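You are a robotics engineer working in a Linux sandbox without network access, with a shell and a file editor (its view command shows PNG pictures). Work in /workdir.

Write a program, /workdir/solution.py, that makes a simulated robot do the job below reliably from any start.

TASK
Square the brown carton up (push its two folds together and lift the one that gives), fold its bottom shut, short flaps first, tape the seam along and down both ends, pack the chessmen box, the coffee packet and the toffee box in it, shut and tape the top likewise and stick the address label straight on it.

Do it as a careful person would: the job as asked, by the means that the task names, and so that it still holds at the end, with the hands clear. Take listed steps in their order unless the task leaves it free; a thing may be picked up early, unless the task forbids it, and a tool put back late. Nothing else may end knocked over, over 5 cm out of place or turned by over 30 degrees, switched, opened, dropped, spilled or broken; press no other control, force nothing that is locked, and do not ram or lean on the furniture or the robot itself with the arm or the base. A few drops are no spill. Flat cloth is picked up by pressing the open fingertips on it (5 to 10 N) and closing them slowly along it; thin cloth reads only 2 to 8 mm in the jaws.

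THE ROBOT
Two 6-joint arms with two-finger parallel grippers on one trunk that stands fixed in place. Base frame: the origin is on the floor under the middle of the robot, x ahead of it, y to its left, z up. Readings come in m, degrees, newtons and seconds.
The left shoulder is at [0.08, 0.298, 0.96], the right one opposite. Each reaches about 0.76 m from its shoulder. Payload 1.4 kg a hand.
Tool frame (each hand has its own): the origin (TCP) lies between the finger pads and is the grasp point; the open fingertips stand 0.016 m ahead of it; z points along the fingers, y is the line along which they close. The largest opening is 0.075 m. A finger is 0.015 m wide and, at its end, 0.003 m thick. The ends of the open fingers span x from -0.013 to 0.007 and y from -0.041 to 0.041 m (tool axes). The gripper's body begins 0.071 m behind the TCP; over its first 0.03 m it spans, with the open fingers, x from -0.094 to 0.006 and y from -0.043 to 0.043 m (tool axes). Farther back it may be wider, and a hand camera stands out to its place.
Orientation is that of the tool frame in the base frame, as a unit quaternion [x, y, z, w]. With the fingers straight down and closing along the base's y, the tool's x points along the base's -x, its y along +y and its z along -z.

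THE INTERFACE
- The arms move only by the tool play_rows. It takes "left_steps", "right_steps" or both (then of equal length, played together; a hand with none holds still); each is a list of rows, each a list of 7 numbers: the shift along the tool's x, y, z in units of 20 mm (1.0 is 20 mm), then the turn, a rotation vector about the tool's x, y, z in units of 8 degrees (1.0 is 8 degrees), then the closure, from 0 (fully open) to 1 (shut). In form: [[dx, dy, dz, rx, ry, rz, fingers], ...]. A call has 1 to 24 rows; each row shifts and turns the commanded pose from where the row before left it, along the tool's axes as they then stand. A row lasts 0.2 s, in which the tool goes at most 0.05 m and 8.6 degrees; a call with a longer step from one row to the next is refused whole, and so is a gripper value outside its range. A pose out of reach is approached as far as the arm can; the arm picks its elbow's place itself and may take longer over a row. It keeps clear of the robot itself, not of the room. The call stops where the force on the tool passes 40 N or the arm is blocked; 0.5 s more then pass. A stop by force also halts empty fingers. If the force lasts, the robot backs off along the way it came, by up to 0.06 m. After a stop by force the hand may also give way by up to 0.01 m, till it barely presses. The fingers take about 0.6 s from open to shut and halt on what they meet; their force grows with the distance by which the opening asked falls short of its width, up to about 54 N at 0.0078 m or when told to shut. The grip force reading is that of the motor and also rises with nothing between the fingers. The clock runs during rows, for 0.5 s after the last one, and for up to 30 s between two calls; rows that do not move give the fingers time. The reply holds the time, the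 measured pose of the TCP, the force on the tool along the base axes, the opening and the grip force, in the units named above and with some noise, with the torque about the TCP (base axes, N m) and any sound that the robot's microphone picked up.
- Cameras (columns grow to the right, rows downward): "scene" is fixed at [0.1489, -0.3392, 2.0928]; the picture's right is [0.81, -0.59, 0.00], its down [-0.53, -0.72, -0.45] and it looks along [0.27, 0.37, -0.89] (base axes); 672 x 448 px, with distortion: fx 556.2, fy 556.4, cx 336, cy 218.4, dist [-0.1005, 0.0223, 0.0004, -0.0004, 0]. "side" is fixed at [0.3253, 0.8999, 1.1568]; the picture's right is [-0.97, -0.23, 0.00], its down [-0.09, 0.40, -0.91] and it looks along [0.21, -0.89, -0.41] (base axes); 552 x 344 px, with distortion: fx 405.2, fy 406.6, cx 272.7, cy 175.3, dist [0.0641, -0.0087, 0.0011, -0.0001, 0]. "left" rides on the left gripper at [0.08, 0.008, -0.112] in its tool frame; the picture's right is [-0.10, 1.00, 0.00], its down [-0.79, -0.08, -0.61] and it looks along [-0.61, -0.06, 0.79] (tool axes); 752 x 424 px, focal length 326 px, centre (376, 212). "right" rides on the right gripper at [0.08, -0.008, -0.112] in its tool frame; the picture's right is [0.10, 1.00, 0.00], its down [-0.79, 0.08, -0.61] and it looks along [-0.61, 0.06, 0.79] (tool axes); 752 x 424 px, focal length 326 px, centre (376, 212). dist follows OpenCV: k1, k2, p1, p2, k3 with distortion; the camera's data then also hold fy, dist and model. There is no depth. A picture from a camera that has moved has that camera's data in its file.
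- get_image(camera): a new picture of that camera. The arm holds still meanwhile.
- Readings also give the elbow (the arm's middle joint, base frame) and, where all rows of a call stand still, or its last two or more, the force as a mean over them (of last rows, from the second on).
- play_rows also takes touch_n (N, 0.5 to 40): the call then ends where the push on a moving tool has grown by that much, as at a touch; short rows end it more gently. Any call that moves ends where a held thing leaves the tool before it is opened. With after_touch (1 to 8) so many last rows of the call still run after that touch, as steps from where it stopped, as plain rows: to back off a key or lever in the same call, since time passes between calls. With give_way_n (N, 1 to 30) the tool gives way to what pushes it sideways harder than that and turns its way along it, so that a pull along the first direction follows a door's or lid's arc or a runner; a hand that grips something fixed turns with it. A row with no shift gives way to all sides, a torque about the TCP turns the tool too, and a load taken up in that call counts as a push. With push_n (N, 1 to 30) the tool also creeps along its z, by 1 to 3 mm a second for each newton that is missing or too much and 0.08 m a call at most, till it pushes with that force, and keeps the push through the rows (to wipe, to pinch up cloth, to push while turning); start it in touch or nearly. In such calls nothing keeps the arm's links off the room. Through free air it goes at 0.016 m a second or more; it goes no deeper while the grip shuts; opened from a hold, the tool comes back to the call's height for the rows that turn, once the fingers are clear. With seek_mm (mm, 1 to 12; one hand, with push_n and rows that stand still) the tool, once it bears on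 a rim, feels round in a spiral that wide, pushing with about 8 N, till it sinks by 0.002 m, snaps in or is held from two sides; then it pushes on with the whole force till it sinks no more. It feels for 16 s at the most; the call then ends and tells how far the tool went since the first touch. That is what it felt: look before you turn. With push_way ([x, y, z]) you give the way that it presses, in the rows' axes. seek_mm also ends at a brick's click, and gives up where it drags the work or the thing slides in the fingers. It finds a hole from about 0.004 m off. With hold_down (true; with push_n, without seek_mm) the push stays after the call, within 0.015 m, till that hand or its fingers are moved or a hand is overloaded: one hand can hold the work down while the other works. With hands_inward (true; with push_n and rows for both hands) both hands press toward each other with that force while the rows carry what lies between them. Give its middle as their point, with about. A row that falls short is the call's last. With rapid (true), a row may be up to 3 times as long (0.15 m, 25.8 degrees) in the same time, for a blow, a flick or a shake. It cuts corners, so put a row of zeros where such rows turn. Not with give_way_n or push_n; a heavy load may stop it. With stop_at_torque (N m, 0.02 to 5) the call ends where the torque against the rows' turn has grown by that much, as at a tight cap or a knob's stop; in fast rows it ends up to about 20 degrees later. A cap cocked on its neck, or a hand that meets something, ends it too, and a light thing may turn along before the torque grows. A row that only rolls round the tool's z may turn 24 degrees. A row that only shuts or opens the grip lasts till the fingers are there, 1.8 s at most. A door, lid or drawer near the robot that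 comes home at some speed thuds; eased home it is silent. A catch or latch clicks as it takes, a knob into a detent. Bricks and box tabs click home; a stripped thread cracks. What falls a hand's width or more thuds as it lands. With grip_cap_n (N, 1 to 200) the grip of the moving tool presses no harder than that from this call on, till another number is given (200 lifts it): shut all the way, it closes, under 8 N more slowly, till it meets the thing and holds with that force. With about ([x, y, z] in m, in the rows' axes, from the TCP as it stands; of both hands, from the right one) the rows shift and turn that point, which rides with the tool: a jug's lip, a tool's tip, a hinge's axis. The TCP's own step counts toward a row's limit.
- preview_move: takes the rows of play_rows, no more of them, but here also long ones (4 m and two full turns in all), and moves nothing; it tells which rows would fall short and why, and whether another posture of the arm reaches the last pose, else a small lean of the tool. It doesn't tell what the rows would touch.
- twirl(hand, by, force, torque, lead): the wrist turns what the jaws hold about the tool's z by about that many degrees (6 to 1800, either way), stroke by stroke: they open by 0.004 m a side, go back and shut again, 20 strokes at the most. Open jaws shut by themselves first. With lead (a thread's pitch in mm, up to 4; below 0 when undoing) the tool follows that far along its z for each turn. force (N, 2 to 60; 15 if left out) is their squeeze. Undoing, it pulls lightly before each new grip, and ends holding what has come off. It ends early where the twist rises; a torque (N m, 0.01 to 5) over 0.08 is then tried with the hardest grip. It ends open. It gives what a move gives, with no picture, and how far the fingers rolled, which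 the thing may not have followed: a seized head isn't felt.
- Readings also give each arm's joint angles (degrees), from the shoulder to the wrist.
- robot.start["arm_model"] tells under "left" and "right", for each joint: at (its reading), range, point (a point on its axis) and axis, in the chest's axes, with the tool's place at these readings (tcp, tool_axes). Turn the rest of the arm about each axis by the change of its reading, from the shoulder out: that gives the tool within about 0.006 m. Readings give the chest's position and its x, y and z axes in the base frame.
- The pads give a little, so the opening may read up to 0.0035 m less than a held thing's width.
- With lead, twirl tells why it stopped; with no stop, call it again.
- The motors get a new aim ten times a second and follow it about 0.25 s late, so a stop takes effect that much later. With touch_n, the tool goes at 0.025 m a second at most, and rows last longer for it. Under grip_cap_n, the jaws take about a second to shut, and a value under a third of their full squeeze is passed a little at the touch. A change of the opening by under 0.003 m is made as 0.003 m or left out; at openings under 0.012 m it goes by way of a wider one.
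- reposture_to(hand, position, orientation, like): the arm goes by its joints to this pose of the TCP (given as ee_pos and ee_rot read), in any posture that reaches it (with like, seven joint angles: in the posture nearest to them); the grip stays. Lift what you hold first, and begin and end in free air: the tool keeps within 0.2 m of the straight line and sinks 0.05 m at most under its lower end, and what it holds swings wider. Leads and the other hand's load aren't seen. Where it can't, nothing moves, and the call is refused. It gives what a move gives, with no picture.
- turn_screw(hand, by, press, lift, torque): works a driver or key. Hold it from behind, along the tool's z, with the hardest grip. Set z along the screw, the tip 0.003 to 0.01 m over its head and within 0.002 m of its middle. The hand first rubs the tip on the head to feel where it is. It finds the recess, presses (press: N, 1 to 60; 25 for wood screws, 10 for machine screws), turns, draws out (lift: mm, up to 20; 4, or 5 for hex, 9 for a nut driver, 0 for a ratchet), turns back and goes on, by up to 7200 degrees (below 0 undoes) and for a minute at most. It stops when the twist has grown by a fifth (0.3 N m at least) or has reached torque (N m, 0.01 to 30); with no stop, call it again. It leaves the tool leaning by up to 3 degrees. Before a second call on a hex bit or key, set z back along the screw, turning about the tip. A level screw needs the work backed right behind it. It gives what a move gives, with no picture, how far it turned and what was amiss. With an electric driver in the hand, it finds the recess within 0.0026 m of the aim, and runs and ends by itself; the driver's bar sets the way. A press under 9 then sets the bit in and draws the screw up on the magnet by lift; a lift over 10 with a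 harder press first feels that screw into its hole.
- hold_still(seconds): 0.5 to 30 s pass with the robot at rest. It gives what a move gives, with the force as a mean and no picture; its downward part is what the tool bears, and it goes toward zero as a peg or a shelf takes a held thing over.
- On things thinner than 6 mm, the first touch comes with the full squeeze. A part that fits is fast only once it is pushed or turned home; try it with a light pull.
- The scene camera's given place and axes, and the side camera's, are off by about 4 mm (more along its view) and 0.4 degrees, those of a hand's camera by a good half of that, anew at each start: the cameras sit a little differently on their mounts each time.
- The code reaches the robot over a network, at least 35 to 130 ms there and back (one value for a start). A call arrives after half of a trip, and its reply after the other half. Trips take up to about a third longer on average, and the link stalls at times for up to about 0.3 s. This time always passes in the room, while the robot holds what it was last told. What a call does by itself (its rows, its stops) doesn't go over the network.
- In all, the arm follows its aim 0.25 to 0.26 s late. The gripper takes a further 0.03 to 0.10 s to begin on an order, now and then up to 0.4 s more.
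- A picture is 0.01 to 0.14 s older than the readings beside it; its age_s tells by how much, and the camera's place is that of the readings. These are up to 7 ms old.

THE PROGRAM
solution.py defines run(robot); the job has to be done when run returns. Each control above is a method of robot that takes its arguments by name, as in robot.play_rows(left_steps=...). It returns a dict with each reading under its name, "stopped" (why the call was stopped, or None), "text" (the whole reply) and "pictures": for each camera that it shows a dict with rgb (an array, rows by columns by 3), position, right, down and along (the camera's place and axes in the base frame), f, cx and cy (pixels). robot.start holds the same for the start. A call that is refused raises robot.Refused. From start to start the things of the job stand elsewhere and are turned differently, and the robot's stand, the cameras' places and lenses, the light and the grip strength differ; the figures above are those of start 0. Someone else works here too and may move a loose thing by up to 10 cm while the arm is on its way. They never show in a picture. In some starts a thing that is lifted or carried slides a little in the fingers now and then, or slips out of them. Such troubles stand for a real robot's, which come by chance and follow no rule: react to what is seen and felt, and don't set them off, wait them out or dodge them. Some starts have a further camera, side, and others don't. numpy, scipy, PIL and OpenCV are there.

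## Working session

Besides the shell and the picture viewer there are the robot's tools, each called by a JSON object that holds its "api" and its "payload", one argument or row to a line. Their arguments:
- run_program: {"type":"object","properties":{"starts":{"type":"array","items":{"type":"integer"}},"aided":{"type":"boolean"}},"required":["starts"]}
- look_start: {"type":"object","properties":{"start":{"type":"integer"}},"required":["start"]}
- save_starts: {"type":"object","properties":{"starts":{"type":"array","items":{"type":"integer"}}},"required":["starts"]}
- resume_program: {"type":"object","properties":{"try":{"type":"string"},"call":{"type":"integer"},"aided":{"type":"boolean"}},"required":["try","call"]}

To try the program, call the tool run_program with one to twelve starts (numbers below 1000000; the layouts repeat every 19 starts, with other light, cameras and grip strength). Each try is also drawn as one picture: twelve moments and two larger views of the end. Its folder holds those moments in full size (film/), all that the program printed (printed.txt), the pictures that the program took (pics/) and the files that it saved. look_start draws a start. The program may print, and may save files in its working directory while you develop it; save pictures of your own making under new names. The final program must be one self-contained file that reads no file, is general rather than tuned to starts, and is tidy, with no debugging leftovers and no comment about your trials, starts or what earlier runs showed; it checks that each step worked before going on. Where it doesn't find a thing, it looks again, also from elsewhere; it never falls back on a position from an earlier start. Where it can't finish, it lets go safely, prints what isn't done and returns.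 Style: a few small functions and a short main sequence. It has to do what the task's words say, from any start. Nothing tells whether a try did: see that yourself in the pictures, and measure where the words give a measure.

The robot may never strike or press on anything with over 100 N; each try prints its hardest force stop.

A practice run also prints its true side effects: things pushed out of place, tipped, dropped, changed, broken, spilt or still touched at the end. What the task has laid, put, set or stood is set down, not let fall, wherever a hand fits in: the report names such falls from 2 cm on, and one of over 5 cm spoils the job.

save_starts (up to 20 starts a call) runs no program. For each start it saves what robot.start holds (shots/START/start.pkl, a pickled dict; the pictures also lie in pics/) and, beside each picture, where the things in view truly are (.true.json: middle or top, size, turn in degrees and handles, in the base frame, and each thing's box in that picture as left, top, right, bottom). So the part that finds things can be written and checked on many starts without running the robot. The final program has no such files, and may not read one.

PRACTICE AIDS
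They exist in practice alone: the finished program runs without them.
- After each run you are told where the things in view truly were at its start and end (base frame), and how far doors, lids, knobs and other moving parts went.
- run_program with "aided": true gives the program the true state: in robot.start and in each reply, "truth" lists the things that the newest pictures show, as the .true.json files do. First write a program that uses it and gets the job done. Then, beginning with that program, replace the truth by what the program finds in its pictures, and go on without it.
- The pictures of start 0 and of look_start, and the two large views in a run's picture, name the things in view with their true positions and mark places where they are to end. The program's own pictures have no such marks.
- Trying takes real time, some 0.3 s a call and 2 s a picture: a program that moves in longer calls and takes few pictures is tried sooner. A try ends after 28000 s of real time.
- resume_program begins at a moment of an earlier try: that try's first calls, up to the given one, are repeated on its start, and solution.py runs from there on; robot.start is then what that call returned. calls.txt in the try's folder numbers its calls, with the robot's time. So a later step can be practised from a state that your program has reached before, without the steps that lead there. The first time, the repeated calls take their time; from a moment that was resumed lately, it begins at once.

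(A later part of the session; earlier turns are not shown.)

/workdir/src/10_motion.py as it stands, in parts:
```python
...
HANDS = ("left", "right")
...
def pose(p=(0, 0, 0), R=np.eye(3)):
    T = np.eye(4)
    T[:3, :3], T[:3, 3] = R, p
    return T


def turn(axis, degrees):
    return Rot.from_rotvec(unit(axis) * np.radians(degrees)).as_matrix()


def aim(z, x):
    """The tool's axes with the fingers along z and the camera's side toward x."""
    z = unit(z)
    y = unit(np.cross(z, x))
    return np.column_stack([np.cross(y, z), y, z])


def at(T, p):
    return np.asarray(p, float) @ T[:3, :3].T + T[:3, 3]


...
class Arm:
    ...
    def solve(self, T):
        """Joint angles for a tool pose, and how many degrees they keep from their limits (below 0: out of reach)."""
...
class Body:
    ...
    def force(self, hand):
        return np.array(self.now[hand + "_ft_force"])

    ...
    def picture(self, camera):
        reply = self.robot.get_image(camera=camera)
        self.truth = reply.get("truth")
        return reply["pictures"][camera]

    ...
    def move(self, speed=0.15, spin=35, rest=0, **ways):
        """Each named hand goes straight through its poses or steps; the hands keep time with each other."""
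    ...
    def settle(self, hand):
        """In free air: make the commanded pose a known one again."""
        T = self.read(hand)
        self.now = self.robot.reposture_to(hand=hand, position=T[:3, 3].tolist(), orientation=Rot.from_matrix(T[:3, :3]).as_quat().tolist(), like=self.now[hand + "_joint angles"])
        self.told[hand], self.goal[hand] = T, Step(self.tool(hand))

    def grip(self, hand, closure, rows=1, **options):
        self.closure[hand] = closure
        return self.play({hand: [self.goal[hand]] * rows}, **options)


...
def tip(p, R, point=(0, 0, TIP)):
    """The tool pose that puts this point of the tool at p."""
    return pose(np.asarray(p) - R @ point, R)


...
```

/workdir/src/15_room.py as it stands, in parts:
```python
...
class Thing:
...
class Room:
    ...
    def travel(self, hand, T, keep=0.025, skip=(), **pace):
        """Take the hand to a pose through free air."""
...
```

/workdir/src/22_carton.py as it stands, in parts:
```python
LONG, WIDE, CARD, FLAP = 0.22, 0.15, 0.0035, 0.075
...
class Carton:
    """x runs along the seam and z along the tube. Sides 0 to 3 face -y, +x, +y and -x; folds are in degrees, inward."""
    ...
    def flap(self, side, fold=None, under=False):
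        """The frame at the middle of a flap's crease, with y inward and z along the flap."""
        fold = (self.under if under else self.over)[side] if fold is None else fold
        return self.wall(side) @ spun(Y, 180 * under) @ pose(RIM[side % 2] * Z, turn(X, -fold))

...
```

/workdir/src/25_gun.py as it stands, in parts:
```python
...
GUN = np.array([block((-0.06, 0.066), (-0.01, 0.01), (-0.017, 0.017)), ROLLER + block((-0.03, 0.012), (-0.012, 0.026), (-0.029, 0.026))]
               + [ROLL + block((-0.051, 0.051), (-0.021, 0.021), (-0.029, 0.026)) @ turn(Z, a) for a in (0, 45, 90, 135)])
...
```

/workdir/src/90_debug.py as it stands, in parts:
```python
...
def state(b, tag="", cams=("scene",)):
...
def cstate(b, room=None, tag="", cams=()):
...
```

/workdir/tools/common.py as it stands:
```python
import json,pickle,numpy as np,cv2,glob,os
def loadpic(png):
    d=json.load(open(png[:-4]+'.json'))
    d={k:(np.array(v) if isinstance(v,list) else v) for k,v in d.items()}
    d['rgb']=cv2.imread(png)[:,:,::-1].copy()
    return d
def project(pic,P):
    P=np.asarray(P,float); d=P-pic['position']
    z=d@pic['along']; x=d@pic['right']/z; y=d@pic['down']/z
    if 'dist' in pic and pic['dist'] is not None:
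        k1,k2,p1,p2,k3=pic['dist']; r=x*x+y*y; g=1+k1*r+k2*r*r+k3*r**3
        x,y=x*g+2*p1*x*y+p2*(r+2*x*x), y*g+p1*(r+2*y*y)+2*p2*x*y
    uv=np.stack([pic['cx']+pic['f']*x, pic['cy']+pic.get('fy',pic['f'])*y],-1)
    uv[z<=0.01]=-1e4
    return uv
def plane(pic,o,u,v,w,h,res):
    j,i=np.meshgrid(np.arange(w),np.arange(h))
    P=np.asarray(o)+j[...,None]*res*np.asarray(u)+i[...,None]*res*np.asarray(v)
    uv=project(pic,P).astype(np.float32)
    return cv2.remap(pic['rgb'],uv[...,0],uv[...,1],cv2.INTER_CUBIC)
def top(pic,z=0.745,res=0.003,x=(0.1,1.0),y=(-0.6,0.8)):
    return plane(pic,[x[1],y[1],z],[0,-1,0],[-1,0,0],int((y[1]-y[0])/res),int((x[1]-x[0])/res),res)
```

```bash
cd /workdir; cat exp/sq.py exp/st.py exp/e8.py; sed -n '/^def test/,$p' runs/027_start16/solution.py; cat src/20_vision.py; cat tools/mk.sh tools/last.sh tools/pics.sh
```

```text
def square16(b,room):
    gap=0.0114
    b.closure.update(left=1,right=1-gap/0.075)
    RR=turn(X,30)@DOWN; RL=turn(X,-30)@DOWN
    eL=(0,-0.003,TIP); eR=(0,0.003+gap/2,TIP)
    room.travel('left',tip((0.425,0.308,0.76),RL)); room.travel('right',tip((0.425,-0.085,0.76),RR))
    L=lambda y,F=0,d=0,z=0.74: Step(tip((0.425,y,z),RL,eL),(0,-F,-d)); R=lambda y,F=0,d=0,dz=0: Step(tip((0.425,y,0.745+dz),RR,eR),(0,F,-d))
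    b.move(left=L(0.304,0,3),right=R(-0.078),speed=0.03)
    b.move(right=R(-0.064),speed=0.03)
    for F,d,dz in ((7,2,0),(8,0,0.015),(11,0,0.015),(14,0,0.015),(18,0,0.015),(22,0,0.015)):
        b.move(left=L(0.302,F,3),right=R(-0.067,F,d,dz),speed=0.03); T=state(b,F,())
        if T['brown carton left wall']['now']>4: break
    else:
        show(b); assert 0
    def both(t,F):
        c,s=np.cos(np.radians(t)),np.sin(np.radians(t))
        C=np.array([0.425,-0.068,0.7435+0.15*s+0.006]); A=np.array([0.425,-0.068+0.22+0.15*c,0.7445+0.006]); d=unit(C-A)
        return Step(tip(A,RL,eL),F*d),Step(tip(C,RR,eR),-F*d)
    w=[both(t,F if t<10 else 9 if t<20 else 5 if t<40 else 3) for t in (8,12,16,20,30,40,50,60,70,80,90,100)]
    b.move(left=[x[0] for x in w],right=[x[1] for x in w],speed=0.08)
    def one(t,F):
        c,s=np.cos(np.radians(t)),np.sin(np.radians(t))
        return Step(tip((0.425,-0.094-0.15*c,0.7435+0.15*s),RR,eR),F)
    b.move(right=one(105,(0,2,-8)),speed=0.06); cstate(b,room)
    b.move(left=[tip((0.425,0.17,0.78),RL),tip((0.38,0.3,0.88),RL)])
    b.move(right=[one(t,(0,0,-7)) for t in range(110,136,5)],speed=0.08); cstate(b,room)
    b.move(right=[one(t,(0,0,-2)) for t in range(135,84,-5)]+[tip((0.425,-0.12,0.93),RR)],speed=0.08)
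    return cstate(b,room)

def G(h,c,phi,tilt,roll,out=-0.001,F=8,yaw=0):
    s=S[h]; W=turn(Z,yaw)
    return Step(tip(np.array(c)+s*(0.1135+out)*W@Y,W@turn(Y,-phi)@turn(X,-s*tilt)@DOWN@turn(Z,s*roll)),-s*F*W@Y)
def stand16(b,room,target=(0.40,0.08),h='left'):
    P=cstate(b,room); a=np.radians(b.last[1])
    hinge=at(P,(0.075*np.cos(a),0.075*np.sin(a)+0.00175,0.0507)); yaw=np.degrees(np.arctan2(P[1,0],P[0,0]))+90
    def H(hinge,f,yaw=0,r=0.04): return tip(hinge,turn(Z,yaw)@turn(Y,-f)@DOWN@turn(Z,90*S[h]),(0,0,TIP+r))
    b.closure[h]=0.5
    room.travel(h,H(hinge,85,yaw,0.085)@turn4(X,0))
    b.move(left=H(hinge,82,yaw),speed=0.05); cstate(b,room,'in')
    b.grip(h,1,5,grip_cap_n=30); show(b,'shut',[h]); cstate(b,room)
    def Q(t,lift=0): return np.array([target[0]-0.0785,target[1],0.74+lift])+turn(Y,t)@[-0.1764,0,0.15525]
    way=[H(hinge+0.05*Z,70,yaw),H((0.4,target[1],0.99),30),H(Q(62,0.01),10),H(Q(62),10),H(Q(70),10),H(Q(80),10),H(Q(90),10)]
    print([round(b.arm[h].solve(T)[1]) for T in way])
    for T in way: b.move(left=T,speed=0.1); cstate(b,room)
    b.grip(h,0.6,3); b.move(left=H(Q(90),10,0,0.09)@turn4(X,0))
    return cstate(b,room,'',('side',))
def turn4(a,d): return pose(R=turn(a,d))
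FIRST=78
def peek(b,room,h,target,way,dist):
    g=room.gauge(h); best=[]
    for up in range(0,360,15):
        C=pose([0.08,0,-0.112],aim([-0.3,0,0.95],X))
        T=pose(np.array(target)-dist*unit(way),aim(way,turn(Z,up)@X+0.3*Z))@inv(C); q,m=b.arm[h].solve(T)
        best.append((min(m,g(q)*1000),up,T))
    s,up,T=max(best,key=lambda a:a[:2])
    if s>3: room.travel(h,T,rest=2); b.picture(h)
    else: print('no view',way,s)
def test(b,room):
    for h in HANDS: b.settle(h)
    C=cstate(b,room); c=C[:3,3]; b.closure.update(left=0,right=1)
    def both(f,**k): return b.move(left=f('left'),right=f('right'),**k)
    G=pose((0.415,0.406,0.769),turn(Z,10))
    for t,w,d in (((0.2,-0.01,0),(0.25,0,-1),0.22),((0.22,-0.02,0),(0.2,1,-0.7),0.2),((0.22,-0.02,0),(0.5,-1,-0.9),0.2),((0.1,0,0),(0.1,1,-0.8),0.24),((0.05,0,0),(0,0,-1),0.24)):
        peek(b,room,'left',at(G,t),w,d)
    b.closure.update(left=1)
    def P(h,a,r=0.055):
        s=S[h]
        hinge=c+[s*0.075,s*0.008,0.0507]; k,n=np.cos(np.radians(a)),np.sin(np.radians(a))
        d=np.array([-s*n,0,k]); out=np.array([s*k,0,n])
        return tip(hinge+r*d+0.005*out,turn(X,-s*np.interp(a,(0,90),(20,38)))@turn(Y,-(18 if s>0 else np.interp(a,(0,90),(50,30))))@DOWN,(0.003+s*0.004,0,TIP))
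    for h in HANDS: print([round(b.arm[h].solve(P(h,a))[1]) for a in (-20,0,45,90)])
    [room.travel(h,P(h,-25)) for h in HANDS]; show(b,'ready')
    for a in (0,10,20,30,45,60,75,90):
        both(lambda h:P(h,a),speed=0.05); cstate(b,room,f'at {a} {b.force("left")} {b.force("right")}')
    state(b,'',('side','scene'))
def test(b,room):
    for h in HANDS: b.settle(h)
    b.move(left=tip((0.465,0.08,1.01),turn(Y,-25)@DOWN@turn(Z,90)))
    C=cstate(b,room); c=C[:3,3]; b.closure.update(left=1,right=1)
    def both(f,**k): return b.move(left=f('left'),right=f('right'),**k)
    def P(h,a,r=0.05):
        s=S[h]
        hinge=c+[0,s*0.11,0.047]; k,n=np.cos(np.radians(a)),np.sin(np.radians(a))
        d=np.array([0,-s*n,k]); out=np.array([0,s*k,n])
        return tip(hinge+r*d+0.005*out,turn(Y,-15)@turn(X,-s*np.interp(a,(0,90,135),(50,40,22)))@DOWN)
    for h in HANDS: print([round(b.arm[h].solve(P(h,a))[1]) for a in (-20,0,45,90,135)])
    [room.travel(h,P(h,-25)) for h in HANDS]; show(b,'ready')
    def go(a0,a1):
        A=np.linspace(a0,a1,2+abs(a1-a0)//15); both(lambda h:[P(h,a) for a in A],speed=0.08); cstate(b,room,f'at {a1} {b.force("left")} {b.force("right")}')
    for top in (20,45,90,110,135):
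        go(-10,top)
        if top==135: state(b,'',('side','scene'))
        go(top,-10)
    b.now=b.robot.hold_still(seconds=20); cstate(b,room)
    go(30,135); b.now=b.robot.hold_still(seconds=30); go(135,-10)
    b.now=b.robot.hold_still(seconds=20); cstate(b,room)


class View:
    """A picture, its camera and the part of it that the robot doesn't hide."""

    def __init__(self, picture):
        R = np.column_stack([picture[k] for k in ("right", "down", "along")])
        self.pose = self.given = pose(picture["position"], Rot.from_matrix(R).as_matrix())
        self.focal = np.array([picture["f"], picture.get("fy", picture["f"])])
        self.centre = np.array([picture["cx"], picture["cy"]]) - 0.5
        self.dist = picture.get("dist", np.zeros(5))
        self.rgb = cv2.GaussianBlur(picture["rgb"].astype(np.float32), (0, 0), 0.7)
        grey = (np.ptp(self.rgb, axis=2) < 0.2 * self.rgb.max(2)) & (self.rgb.max(2) > 90) & (self.rgb.max(2) < 250)
        if grey.sum() > 2000:
            cast = np.median(self.rgb[grey] / self.rgb[grey].mean(1, keepdims=True), axis=0)
            self.rgb /= cast
        self.free = np.ones(self.rgb.shape[:2], np.uint8)

    def pixels(self, p):
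        """Where points in the camera's own frame show."""
        k1, k2, p1, p2, k3 = self.dist
        x, y = np.moveaxis(np.clip(p[..., :2] / np.maximum(p[..., 2:], 0.004), -20, 20), -1, 0)
        r = np.minimum(x * x + y * y, 1.5)
        g = 1 + r * (k1 + r * (k2 + r * k3))
        return np.stack([x * g + 2 * p1 * x * y + p2 * (r + 2 * x * x), y * g + p1 * (r + 2 * y * y) + 2 * p2 * x * y], -1) * self.focal + self.centre

    def local(self, p):
        return at(inv(self.pose), p)

    def project(self, p):
        return self.pixels(self.local(p))

    def cover(self, shapes):
        """The mask of convex shapes, given by their corners in the camera's frame."""
        mask = np.zeros_like(self.free)
        for shape in shapes:
            if shape[:, 2].max() > 0.004:
                cv2.fillConvexPoly(mask, cv2.convexHull(np.round(self.pixels(shape) * 8).astype(np.int32)), 1, shift=3)
        return mask


def sample(image, uv):
    flat = np.asarray(uv, np.float32).reshape(len(uv), -1, 2)
    return cv2.remap(image, flat[..., 0], flat[..., 1], cv2.INTER_LINEAR).reshape(np.shape(uv)[:-1] + image.shape[2:])


def ramp(value, low, high):
    return np.clip((value - low) / (high - low), 0, 1)


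def brown(rgb):
    r, g, b = np.moveaxis(rgb, -1, 0)
    hue = (g - b) / np.maximum(r - b, 1)
    return (ramp((r - b) / (r + 12), 0.1, 0.5) * ramp(hue, 0.33, 0.5)).astype(np.float32)


def outline(view, boxes, spacing=5):
    """Points on the silhouette of boxes, as weights on their corners, with their outward normals."""
    corners = boxes.reshape(-1, 3)
    pairs = (EDGES + 8 * np.arange(len(boxes))[:, None, None]).reshape(-1, 2)
    pairs = pairs[(corners[pairs, 2] > 0.02).all(1)]
    ends = view.pixels(corners)[pairs]
    along = ends[:, 1] - ends[:, 0]
    length = np.linalg.norm(along, axis=1)
    counts = np.minimum(length / spacing, 60).astype(int) * (length > 2 * spacing)
    edge = np.repeat(np.arange(len(pairs)), counts)
    if not len(edge):
        return np.zeros((0, len(corners))), np.zeros((0, 2))
    s = np.concatenate([(np.arange(n) + 0.5) / n for n in counts if n])
    weights = np.zeros((len(edge), len(corners)))
    weights[np.arange(len(edge))[:, None], pairs[edge]] = np.column_stack([1 - s, s])
    uv = view.pixels(weights @ corners)
    normal = along[edge][:, ::-1] * [1, -1] / length[edge, None]
    covered = np.zeros((2, len(uv)), bool)
    for box in boxes:
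        hull = cv2.convexHull(view.pixels(box).astype(np.float32))[:, 0]
        side = np.roll(hull, -1, 0) - hull
        for k, sign in enumerate((1, -1)):
            for gap in (0.05, 3):
                d = (uv + sign * gap * normal)[:, None] - hull
                covered[k] |= (side[:, 0] * d[..., 1] - side[:, 1] * d[..., 0] >= 0).all(1)
    normal[covered[0]] *= -1
    keep = covered[0] != covered[1]
    return weights[keep], normal[keep]


def match(view, score, uv, normal, reach):
    """For each outline point, the nearest clear fall of the score along its normal, and whether there is one."""
    if not len(uv):
        return uv, np.zeros(0, bool), np.zeros(0, bool)
    steps = np.arange(-reach - 4, reach + 4.1, 0.5)
    line = uv[:, None] + steps[:, None] * normal[:, None]
    values, free = sample(score, line), sample(view.free.astype(np.float32), line) > 0.99
    near = values[:, 5:-11] + values[:, 7:-9] - values[:, 9:-7] - values[:, 11:-5]
    wide = (values[:, :-16] - values[:, 16:]) * (free[:, :-16] & free[:, 16:])
    best = np.argmax((near + wide) * (wide > 0.3) * (1 - 0.5 * (steps[8:-8] / reach) ** 2), axis=1)
    rows = np.arange(len(uv))
    found = (wide[rows, best] > 0.3) & (best > 0) & (best < near.shape[1] - 1)
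    return line[rows, best + 8], found, free[:, len(steps) // 2]


def fit(views, scores, model, x, spread, reaches, prior=None):
    """Adjust x until model(x), boxes in each camera's frame, lies on the pictured outlines.

    Returns x, the share of the outline that is met in each view, and what is left of x's spread."""
    x, spread = np.array(x, float), np.array(spread, float)
    prior = x.copy() if prior is None else prior
    for reach in reaches:
        seen, shown = [], []
        for view, score, boxes in zip(views, scores, model(x)):
            weights, normal = outline(view, boxes)
            target, found, free = match(view, score, view.pixels(weights @ boxes.reshape(-1, 3)), normal, reach)
            seen.append((weights[found], normal[found], target[found]))
            shown.append(free.sum())

        def misses(x):
            return [((v.pixels(w @ b.reshape(-1, 3)) - t) * n).sum(1) for v, b, (w, n, t) in zip(views, model(x), seen)]

        for _ in range(2):
            r = np.concatenate(misses(x))
            J = np.column_stack([(np.concatenate(misses(x + 0.01 * d)) - r) / 0.01 for d in np.diag(spread)])
            step = np.zeros(len(x))
            for scale in (reach / 2, reach / 4, reach / 5, reach / 5):
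                w = 0.3 / (1 + ((r + J @ step) / scale) ** 2) / max(1, reach / 6) ** 2
                H = J.T * w @ J + np.eye(len(x))
                step = -np.linalg.solve(H, J.T @ (w * r) + (x - prior) / spread)
            x += step * spread
    met = np.array([(np.abs(r) < 2).sum() / max(n, 12) for r, n in zip(misses(x), shown)])
    return x, met, np.sqrt(np.diag(inv(H))) * spread


def nudge(x):
    """A pose from a shift and a rotation vector in degrees."""
    return pose(x[:3], Rot.from_rotvec(np.radians(x[3:6])).as_matrix())
#!/bin/bash
cd /workdir; cat src/*.py "$@" > solution.py; python3 -m py_compile solution.py
#!/bin/bash
cd /workdir; d=$(ls -d runs/* | tail -1); n=${d%%_*}; for r in ${n}_*; do echo "== $r"; grep -v '^ *$' $r/printed.txt | cut -c1-${1:-190}; done
#!/bin/bash
# pics.sh N cols scale [grep] : montage of last N pictures of last run
cd /workdir; d=$(ls -d runs/* | tail -1); python3 tools/mont.py v/a.png $2 $3 $CROP $(ls -v $d/pics/*.png | grep -v /000_ | grep -E "${4:-.}" | tail -$1)
```

View /workdir/start0/pics/000_scene.png

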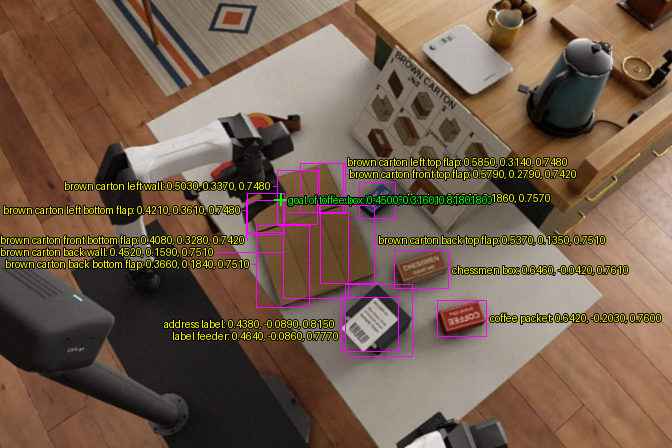

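```bash
cd /workdir; ls v runs; cat runs/032_start16/calls.txt | tail -20; sed -n '/^FIRST/,$p' runs/033_start16/solution.py; cat runs/033_start16/printed.txt | head -30
```

```text
runs:
002_start16
003_start16
004_start16
005_start16
006_start16
007_start16
008_start16
008_start35
008_start54
009_start16
010_start16
011_start16
012_start16
013_start16
014_start16
015_start16
016_start16
017_start16
018_start16
019_start16
020_start16
021_start16
022_start35
022_start54
023_start16
024_start16
025_start16
026_start16
027_start16
028_start16
029_start16
030_start16
031_start16
032_start16
033_start16

v:
a.png
b.png
cal.pkl
layouts.png
out.txt
51 103.8 s play_rows
52 107.7 s play_rows
53 112.1 s play_rows
54 112.2 s get_image
55 113.2 s play_rows
56 114.4 s play_rows
57 116.0 s play_rows
58 117.8 s play_rows
59 119.6 s play_rows
60 121.5 s play_rows
61 121.6 s get_image
62 121.7 s get_image
63 123.3 s play_rows
64 125.1 s play_rows
65 127.5 s play_rows
66 129.3 s play_rows
67 131.5 s play_rows
68 132.7 s play_rows
69 132.8 s get_image
70 132.9 s get_image
FIRST=50
def test(b,room):
    for h in HANDS: b.settle(h)
    room.things['gun']=Thing(pose((0.33,0.62,0.769),turn(Z,-35)),GUN)
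    c=cstate(b,room); W=c.pose; R=W[:3,:3]
    RL=R@aim(turn(X,-30)@-Z,Y); RR=R@aim(turn(Y,-55)@-Z,-X)
    fl=np.array([0,0.0375*np.sign(RL[:,1]@R[:,0]),TIP])
    L=lambda a: tip(at(c.flap(1,a),(0,-CARD-0.001,0.06)),RL,fl); Rt=lambda a: tip(at(c.flap(3,a),(0,-CARD-0.003,np.interp(a,(30,90),(0.055,0.04)))),RR)
    b.closure.update(left=0,right=1)
    room.travel('left',up(L(-12),0.04)); cstate(b); room.travel('right',Rt(-20)); cstate(b)
    for a in (-12,0,6,12,18,24,30,40):
        b.move(left=L(a),right=Rt(a),speed=0.06); cstate(b,room,f"{a} {(b.force('left')@R).round(1)} {(b.force('right')@R).round(1)}")
        if a in (0,18,40): b.picture('scene'); b.picture('left')
 #52 c=[0.414 0.119 0.866] yaw=50 z=[0. 0. 1.] a=78 un=[0. 0. 0. 0.] ov=[ 0. -0.  1. -0.]
 #53 c=[0.414 0.119 0.866] yaw=50 z=[0. 0. 1.] a=78 un=[0. 0. 0. 0.] ov=[ 0. -0.  1. -0.]
 #54 c=[0.414 0.119 0.866] yaw=49 z=[ 0. -0.  1.] a=78 un=[2. 0. 0. 1.] ov=[ 0. -0.  1. -0.]
-12 [ 1.3 -2.6  2.8] [-2.1  1.2 -1. ] #55 c=[0.414 0.119 0.866] yaw=50 z=[0. 0. 1.] a=78 un=[2. 0. 0. 1.] ov=[ 0. -0.  1. -0.]
0 [ 2.6 -4.5  2.3] [-2.5  0.5 -2.6] #56 c=[0.412 0.117 0.866] yaw=50 z=[ 0. -0.  1.] a=78 un=[2. 0. 0. 1.] ov=[0. 1. 1. 0.]
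6 [ 2.3 -3.   1.3] [-4.1  0.2 -0.9] #59 c=[0.42  0.111 0.866] yaw=56 z=[-0.  0.  1.] a=78 un=[2. 0. 0. 1.] ov=[0. 3. 1. 3.]
12 [ 3.6 -2.4  0.5] [-4.7  0.4 -1.8] #60 c=[0.426 0.106 0.866] yaw=61 z=[0. 0. 1.] a=75 un=[2. 0. 0. 1.] ov=[0. 5. 1. 6.]
18 [ 3.9 -3.5  0.5] [-4.1  0.  -1. ] #61 c=[0.433 0.099 0.866] yaw=66 z=[ 0. -0.  1.] a=69 un=[ 2.  0. -0.  1.] ov=[0. 6. 0. 6.]
24 [ 3.6 -2.7  2. ] [-7.  -0.7 -0.3] #64 c=[0.437 0.092 0.866] yaw=71 z=[-0. -0.  1.] a=63 un=[ 2.  0. -0.  1.] ov=[-0.  6. -1.  4.]
30 [ 4.6 -2.3  2.6] [-2.6 -0.6  3. ] #65 c=[0.435 0.088 0.866] yaw=72 z=[ 0. -0.  1.] a=56 un=[ 2.  0. -0.  1.] ov=[-0.  6. -2.  3.]
40 [ 5.7 -4.4  2.6] [-7.8 -0.4  1.8] #66 c=[0.432 0.087 0.866] yaw=74 z=[-0.  0.  1.] a=46 un=[ 2.  0. -0.  1.] ov=[-0.  8. -4.  2.]
                                                                                                                                                                                                                                                                                                                                                                                                                                                                                                                                                                                                                                                                                                                                                                                                                                                                                                                                                                                                                                                                                                                                                                                                                                                                                                                                                                                                                                                                                                                                                                                                                                                                                          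                                                                                                                                                                                                                                                                                                                                                                                                                                                                                                                                                                                                                                                                                                                                                                                                                                                                                                                                                                                                                                                                                                                                                                                                                                                                                                                                                                                                                              
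```

```bash
cd /workdir; for d in runs/002* runs/003* runs/004* runs/028* runs/029* runs/030* runs/031*; do echo $d $(ls $d/pics/*.png | xargs -n1 basename | tr '\n' ' '); done; cat tools/mont.py; cat tools/env.py
```

```text
runs/002_start16 000_left.png 000_right.png 000_scene.png 000_side.png 002_left.png 004_left.png 006_left.png 009_left.png 011_left.png 013_left.png 015_left.png 019_right.png 021_right.png 024_right.png 025_scene.png 026_side.png
runs/003_start16 000_left.png 000_right.png 000_scene.png 000_side.png 005_left.png 009_left.png 014_left.png 019_left.png 024_left.png 028_left.png 032_left.png 059_side.png
runs/004_start16 000_left.png 000_right.png 000_scene.png 000_side.png 004_left.png 006_left.png 009_left.png 019_side.png 021_side.png 023_side.png 026_side.png 028_side.png 030_side.png 032_side.png 035_side.png 037_side.png 039_side.png 042_side.png 043_scene.png
runs/028_start16
runs/029_start16 113_left.png 116_left.png 120_left.png 123_left.png 126_left.png 139_side.png 140_scene.png
runs/030_start16 000_left.png 000_right.png 000_scene.png 000_side.png 006_side.png 011_side.png 024_side.png 025_left.png 026_right.png 037_side.png 038_left.png 039_right.png
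runs/031_start16 030_right.png 031_side.png 036_right.png 037_side.png 042_right.png 043_side.png 050_right.png 051_side.png
import sys, cv2, numpy as np
def mont(files, out, cols=3, scale=1.0, crop=None):
    ims=[]
    for f in files:
        im=cv2.imread(f) if isinstance(f,str) else f
        if crop: im=im[crop[1]:crop[3],crop[0]:crop[2]]
        im=cv2.resize(im,None,fx=scale,fy=scale,interpolation=cv2.INTER_CUBIC if scale>1 else cv2.INTER_AREA)
        if isinstance(f,str): cv2.putText(im,f[-28:],(3,12),0,0.4,(0,255,255),1)
        ims.append(im)
    h=max(i.shape[0] for i in ims); w=max(i.shape[1] for i in ims)
    rows=(len(ims)+cols-1)//cols
    M=np.zeros((rows*h,cols*w,3),np.uint8)
    for k,i in enumerate(ims):
        M[k//cols*h:k//cols*h+i.shape[0],k%cols*w:k%cols*w+i.shape[1]]=i
    cv2.imwrite(out,M)
if __name__=='__main__':
    out=sys.argv[1]; cols=int(sys.argv[2]); scale=float(sys.argv[3])
    crop=None; a=sys.argv[4:]
    if ',' in a[0]: crop=[int(x) for x in a[0].split(',')]; a=a[1:]
    mont(a,out,cols,scale,crop)
import sys,glob; sys.path.insert(0,'/workdir/tools')
from common import *
from mont import mont
for f in sorted(glob.glob('/workdir/src/*.py')): exec(compile(open(f).read(),f,'exec'))
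class Fake:
    Refused=ValueError
    def __init__(s,n): s.start=pickle.load(open(f'/workdir/shots/{n}/start.pkl','rb'))
def truth0(s):
    T={}
    for c in ['scene','left','right','side']:
        for t in json.load(open(f'/workdir/shots/{s}/pics/000_{c}.true.json'))['things']: T[t['name']]=t
    return T
def line(im,pic,P,col=(0,255,0),closed=True,s=1):
    P=np.array(P); 
    if closed: P=np.vstack([P,P[:1]])
    for a,c in zip(P,P[1:]):
        uv=project(pic,np.linspace(a,c,12))
        for u,v in zip(uv,uv[1:]):
            if abs(u).max()<3000 and abs(v).max()<3000: cv2.line(im,tuple((((u+.5)*s-.5)*16).astype(int)),tuple((((v+.5)*s-.5)*16).astype(int)),col,1,cv2.LINE_AA,4)
def rect(t,z=None):
    T=pose(t['centre'],turn(Z,t['yaw'])); a,c,h=np.array(t['size'])/2
    return at(T,[[a,c,h],[-a,c,h],[-a,-c,h],[a,-c,h]])
def draw(view,boxes,col=(0,255,0),im=None,local=False):
    if im is None: im=np.clip(view.rgb[:,:,::-1]*(0.6+0.4*view.free[...,None]),0,255).astype(np.uint8).copy()
    B=boxes if local else view.local(boxes)
    w,n=outline(view,B,2)
    for u in view.pixels(w@B.reshape(-1,3)):
        if 0<=u[0]<im.shape[1]-1 and 0<=u[1]<im.shape[0]-1: im[int(round(u[1])),int(round(u[0]))]=col
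    return im
def rd(r,h): return pose(r[h+'_ee_pos'],Rot.from_quat(r[h+'_ee_rot']).as_matrix())
def jq(r,h): return np.array(r[h+'_joint angles'])[[0,1,3,4,5,6]]
def vec(T): return np.r_[T[:3,3]*1000,np.degrees(Rot.from_matrix(T[:3,:3]).as_rotvec())]
def flat0(s):
    T=truth0(s)
    return true_carton(T)[0]
def runpics(run,cam=None):
    """Views of a run's own pictures, hand cameras corrected by begin()'s offsets."""
    d=sorted(glob.glob(f'/workdir/runs/{run}*'))[0]; b=begin(Fake(16)); out=[]
    files=[f for f in sorted(glob.glob(d+'/pics/*.png'),key=lambda f:int(os.path.basename(f).split('_')[0])) if '/000_' not in f]
    L=pickle.load(open(d+'/log.pkl','rb')); files=files[-sum(r['name']=='get_image' for r in L):]
    for r in L:
        if 'left_ee_pos' in r: b.now=r
        if r['name']=='get_image':
            f=files.pop(0); p=loadpic(f); c=r['args']['camera']
            if c in HANDS:
                T=b.tool(c)@inv(b.read(c))@View(p).given; p.update(position=T[:3,3],right=T[:3,0],down=T[:3,1],along=T[:3,2])
            p.update(file=f,cam=c,now=b.now,truth={t['name']:t for t in r.get('truth') or []})
            if cam in(None,c): out.append(p)
    return outls: cannot access 'runs/028_start16/pics/*.png': No such file or directory
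basename: missing operand
Try 'basename --help' for more information.
```

```bash
cd /workdir; python3 tools/mont.py v/a.png 2 1 runs/029_start16/pics/1{13,16,20,23}_left.png; python3 tools/mont.py v/b.png 2 1 runs/002_start16/pics/0{02,04,06,09,11,13}_left.png
```

```text
(no output)
```

View /workdir/v/a.png

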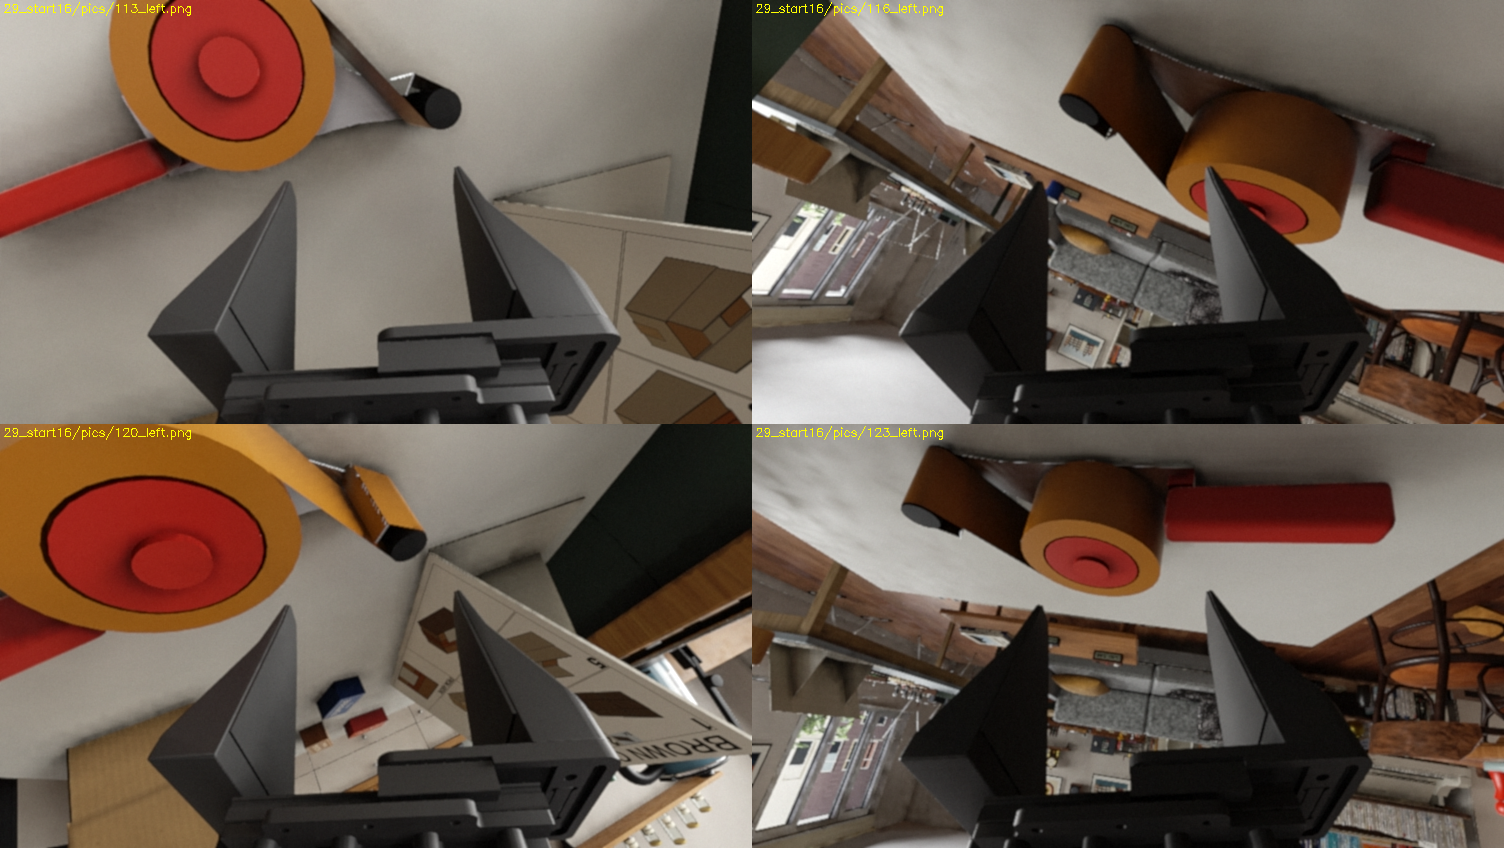

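View /workdir/v/b.png

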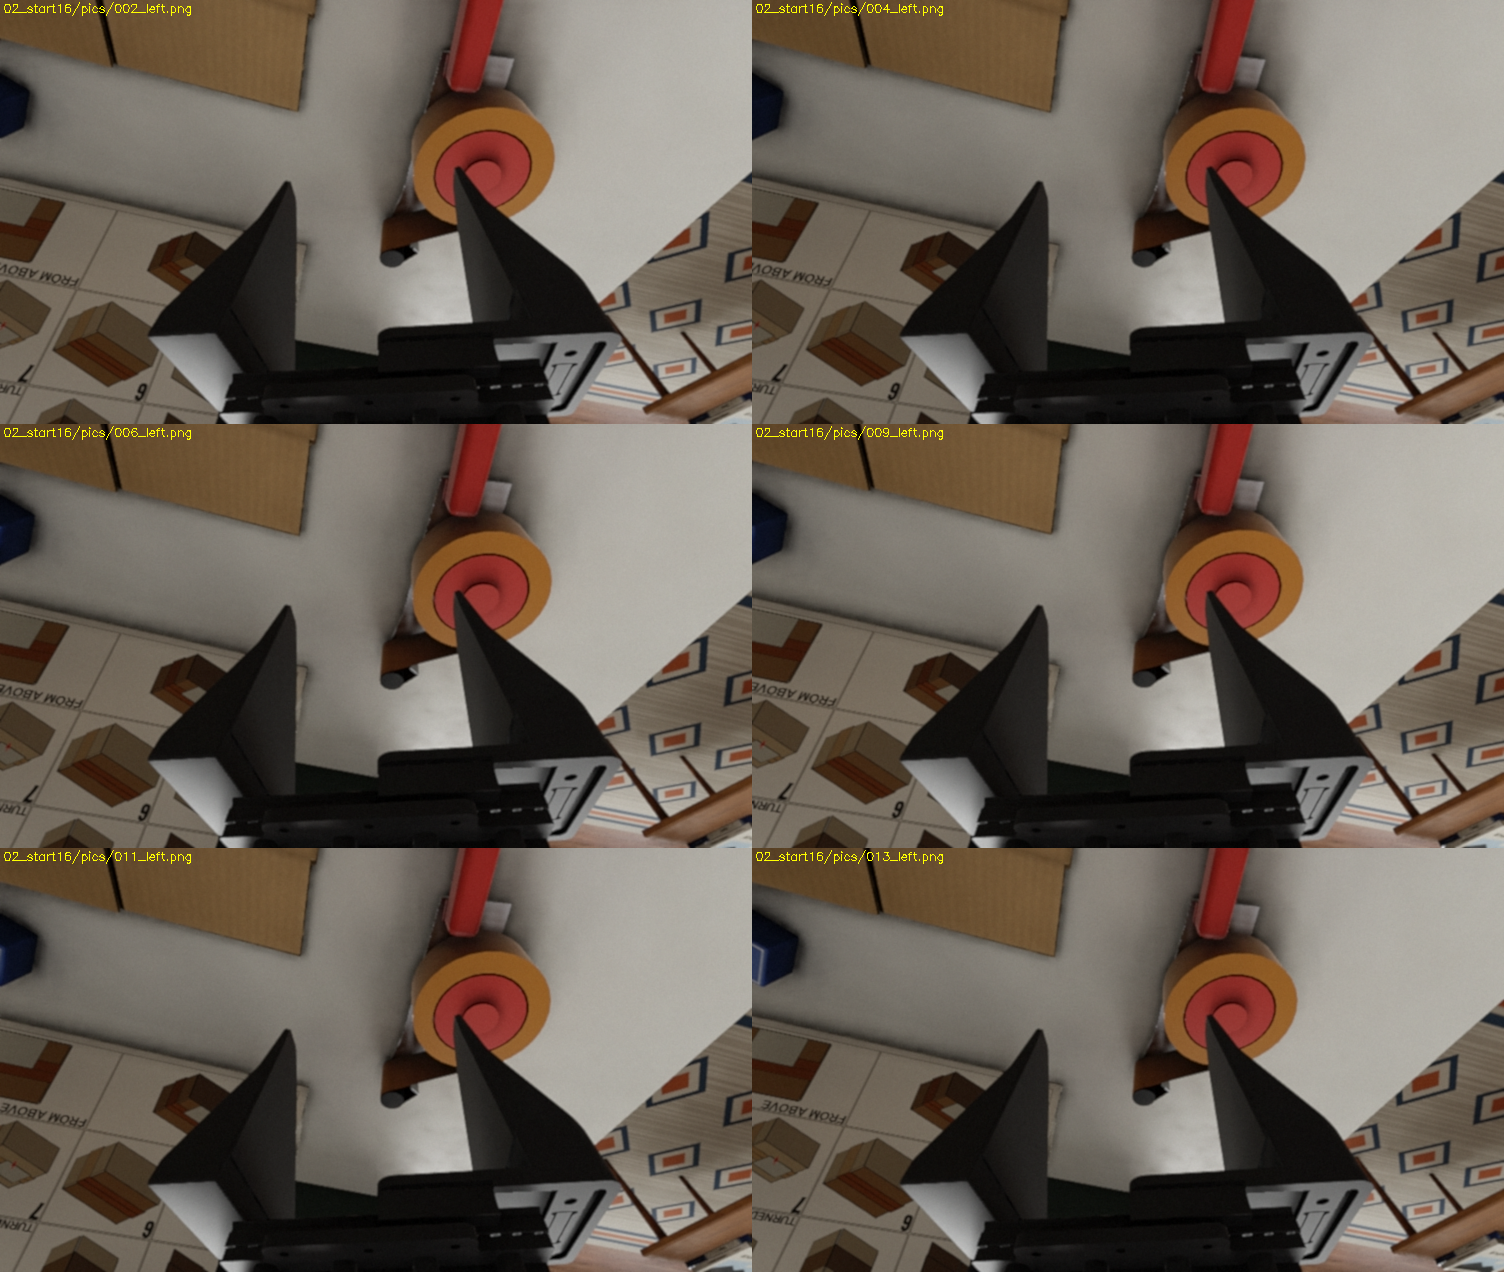

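```bash
cd /workdir; cat > exp/e10.py <<'E'
FIRST=50
def test(b,room):
    for h in HANDS: b.settle(h)
    room.things['gun']=Thing(pose((0.33,0.62,0.769),turn(Z,-35)),GUN)
    c=cstate(b,room); W=c.pose; R=W[:3,:3]; q=Carton(W)
    RL=R@aim(turn(X,-20)@turn(Y,25)@-Z,Y); RR=R@aim(turn(Y,-45)@-Z,-X)
    L=lambda a: tip(at(q.flap(1,a),(0,-CARD-0.003,0.055)),RL); Rt=lambda a: tip(at(q.flap(3,a),(0,-CARD-0.003,0.055)),RR)
    b.closure.update(left=1,right=1)
    print([round(b.arm[h].solve(f(a))[1]) for h,f in zip(HANDS,(L,Rt)) for a in (-20,0,90)])
    room.travel('left',L(-20)); room.travel('right',Rt(-20)); cstate(b)
    for a in (0,5,10):
        b.move(left=L(a),right=Rt(a),speed=0.06); cstate(b,room,f"{a} {(b.force('left')@R).round(1)} {(b.force('right')@R).round(1)}")
        for k in range(3):
            b.grip('left',1,3); T=state(b,'',())
    b.picture('scene'); b.picture('right')
E
tools/mk.sh exp/e10.py
```

```text
(no output)
```

{"api": "resume_program", "payload": {
  "try": "032_start16",
  "call": 50,
  "aided": true
}}

```text
start 16: the program ran to its end; ended at 127 s after 19 calls; force stops 0; side effects: parcel left bottom is still touched; picture: runs/034_start16/film.png
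truly, at the start (base frame, m): brown carton middle [0.425, 0.19, 0.742], turned -90.0 degrees; chessmen box middle [0.528, -0.234, 0.761], turned 90.0 degrees; brown carton inside top [0.38, 0.19, 0.818], turned -90.0 degrees; coffee packet middle [0.655, -0.317, 0.76], turned -19.0 degrees; toffee box middle [0.601, 0.009, 0.757], turned 64.0 degrees; address label middle [0.355, -0.255, 0.815], turned -90.0 degrees; brown carton front bottom flap middle [0.336, 0.19, 0.742], turned to 0.0 degrees (shut 90.0, open 0.0); brown carton back bottom flap middle [0.336, 0.04, 0.751], turned to 0.0 degrees (shut 90.0, open 0.0); brown carton left bottom flap middle [0.34, 0.225, 0.748], turned to 0.0 degrees (shut 90.0, open 0.0); brown carton right bottom flap middle [0.34, 0.005, 0.744], turned to -0.0 degrees (shut 90.0, open 0.0); brown carton back wall middle [0.425, 0.04, 0.751], turned to 178.0 degrees (shut 90.0, open 0.0); brown carton left wall middle [0.425, 0.225, 0.748], turned to 2.0 degrees (shut 90.0, open 0.0); brown carton right wall middle [0.425, 0.005, 0.744], turned to 2.0 degrees (shut 90.0, open 0.0); brown carton front top flap middle [0.514, 0.19, 0.742], turned to 0.0 degrees (shut 90.0, open 0.0); brown carton back top flap middle [0.514, 0.04, 0.751], turned to 0.0 degrees (shut 90.0, open 0.0); brown carton left top flap middle [0.51, 0.225, 0.748], turned to 0.0 degrees (shut 90.0, open 0.0)
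truly, at the end (base frame, m): brown carton middle [0.471, 0.062, 0.866], turned 52.0 degrees; chessmen box middle [0.528, -0.234, 0.761], turned 90.0 degrees; brown carton inside top [0.411, 0.109, 0.911], turned 52.0 degrees; coffee packet middle [0.655, -0.317, 0.76], turned -19.0 degrees; toffee box middle [0.601, 0.009, 0.757], turned 64.0 degrees; address label middle [0.355, -0.255, 0.815], turned -90.0 degrees; brown carton left bottom flap middle [0.352, 0.033, 0.951], turned to 0.1 degrees (shut 90.0, open 0.0); brown carton right bottom flap middle [0.491, 0.208, 0.951], turned to -0.0 degrees (shut 90.0, open 0.0); brown carton left wall middle [0.352, 0.033, 0.866], turned to 78.0 degrees (shut 90.0, open 0.0); brown carton right wall middle [0.491, 0.208, 0.866], turned to 78.0 degrees (shut 90.0, open 0.0); brown carton front bottom flap middle [0.471, 0.062, 0.955], turned to 0.0 degrees (shut 90.0, open 0.0); brown carton back bottom flap middle [0.372, 0.179, 0.955], turned to 0.6 degrees (shut 90.0, open 0.0); brown carton back wall middle [0.372, 0.179, 0.866], turned to 102.0 degrees (shut 90.0, open 0.0); brown carton left top flap middle [0.353, 0.033, 0.782], turned to 1.0 degrees (shut 90.0, open 0.0); brown carton right top flap middle [0.491, 0.208, 0.782], turned to 0.0 degrees (shut 90.0, open 0.0); brown carton front top flap middle [0.471, 0.062, 0.778], turned to 1.5 degrees (shut 90.0, open 0.0)
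truly, parts that move: brown carton front bottom flap turns from 90 (shut) to 0 (open) degrees: 0 at the start, 0 to 0 on the way, 0 at the end; brown carton back bottom flap turns from 90 (shut) to 0 (open) degrees: 0 at the start, 0 to 0.6 on the way, 0.6 at the end; brown carton left bottom flap turns from 90 (shut) to 0 (open) degrees: 0 at the start, 0 to 0.1 on the way, 0.1 at the end; brown carton right bottom flap turns from 90 (shut) to 0 (open) degrees: -0 at the start, -0 to -0 on the way, -0 at the end; brown carton back wall turns from 90 (shut) to 0 (open) degrees: 178 at the start, 102 to 178 on the way, 102 at the end; brown carton left wall turns from 90 (shut) to 0 (open) degrees: 2 at the start, 2 to 78 on the way, 78 at the end; brown carton right wall turns from 90 (shut) to 0 (open) degrees: 2 at the start, 2 to 78 on the way, 78 at the end; brown carton front top flap turns from 90 (shut) to 0 (open) degrees: 0 at the start, 0 to 1.5 on the way, 1.5 at the end
```

```bash
cd /workdir; tools/last.sh
```

```text
== runs/034_start16
 #52 c=[0.414 0.119 0.866] yaw=50 z=[0. 0. 1.] a=78 un=[0. 0. 0. 0.] ov=[ 0. -0.  1. -0.]
[-19, -19, 16, 59, 64, 72]
   travel left lacks 0.010
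 #55 c=[0.414 0.119 0.866] yaw=49 z=[ 0. -0.  1.] a=78 un=[2. 0. 0. 1.] ov=[ 0. -0.  1. -0.]
0 [ 3.4 -4.6 -0.4] [-3.9 -1.3 -1.5] #56 c=[0.414 0.119 0.866] yaw=49 z=[ 0. -0.  1.] a=78 un=[2. 0. 0. 1.] ov=[ 0. -0.  1. -0.]
 t=116 C=[0.461, 0.058, 0.866] y=49.0 t=90 bbf=1 fbf=0 lbf=-0 rbf=-0 ftf=2 ltf=1 rtf=0 bw=102 lw=78 rw=78
 t=117 C=[0.461, 0.058, 0.866] y=49.0 t=90 bbf=1 fbf=0 lbf=-0 rbf=-0 ftf=2 ltf=1 rtf=0 bw=102 lw=78 rw=78
 t=118 C=[0.461, 0.058, 0.866] y=49.0 t=90 bbf=1 fbf=0 lbf=-0 rbf=-0 ftf=2 ltf=1 rtf=0 bw=102 lw=78 rw=78
5 [ 3.7 -3.8 -0.3] [-3.3  0.5 -1.3] #60 c=[0.417 0.119 0.866] yaw=50 z=[0. 0. 1.] a=78 un=[2. 0. 0. 1.] ov=[ 0. -0.  1.  0.]
 t=120 C=[0.465, 0.06, 0.866] y=50.0 t=90 bbf=1 fbf=0 lbf=0 rbf=-0 ftf=2 ltf=1 rtf=0 bw=102 lw=78 rw=78
 t=121 C=[0.465, 0.06, 0.866] y=50.0 t=90 bbf=1 fbf=0 lbf=0 rbf=-0 ftf=2 ltf=1 rtf=0 bw=102 lw=78 rw=78
 t=122 C=[0.465, 0.06, 0.866] y=50.0 t=90 bbf=1 fbf=0 lbf=0 rbf=-0 ftf=2 ltf=1 rtf=0 bw=102 lw=78 rw=78
10 [ 6.  -6.7  2.6] [-6.5 -0.2 -1.9] #64 c=[0.422 0.12  0.866] yaw=52 z=[-0.  0.  1.] a=78 un=[2. 0. 0. 1.] ov=[ 0. -0.  1.  0.]
 t=124 C=[0.471, 0.062, 0.866] y=52.0 t=90 bbf=1 fbf=0 lbf=0 rbf=-0 ftf=2 ltf=1 rtf=0 bw=102 lw=78 rw=78
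 t=126 C=[0.471, 0.062, 0.866] y=52.0 t=90 bbf=1 fbf=0 lbf=0 rbf=-0 ftf=2 ltf=1 rtf=0 bw=102 lw=78 rw=78
 t=127 C=[0.471, 0.062, 0.866] y=52.0 t=90 bbf=1 fbf=0 lbf=0 rbf=-0 ftf=2 ltf=1 rtf=0 bw=102 lw=78 rw=78
```

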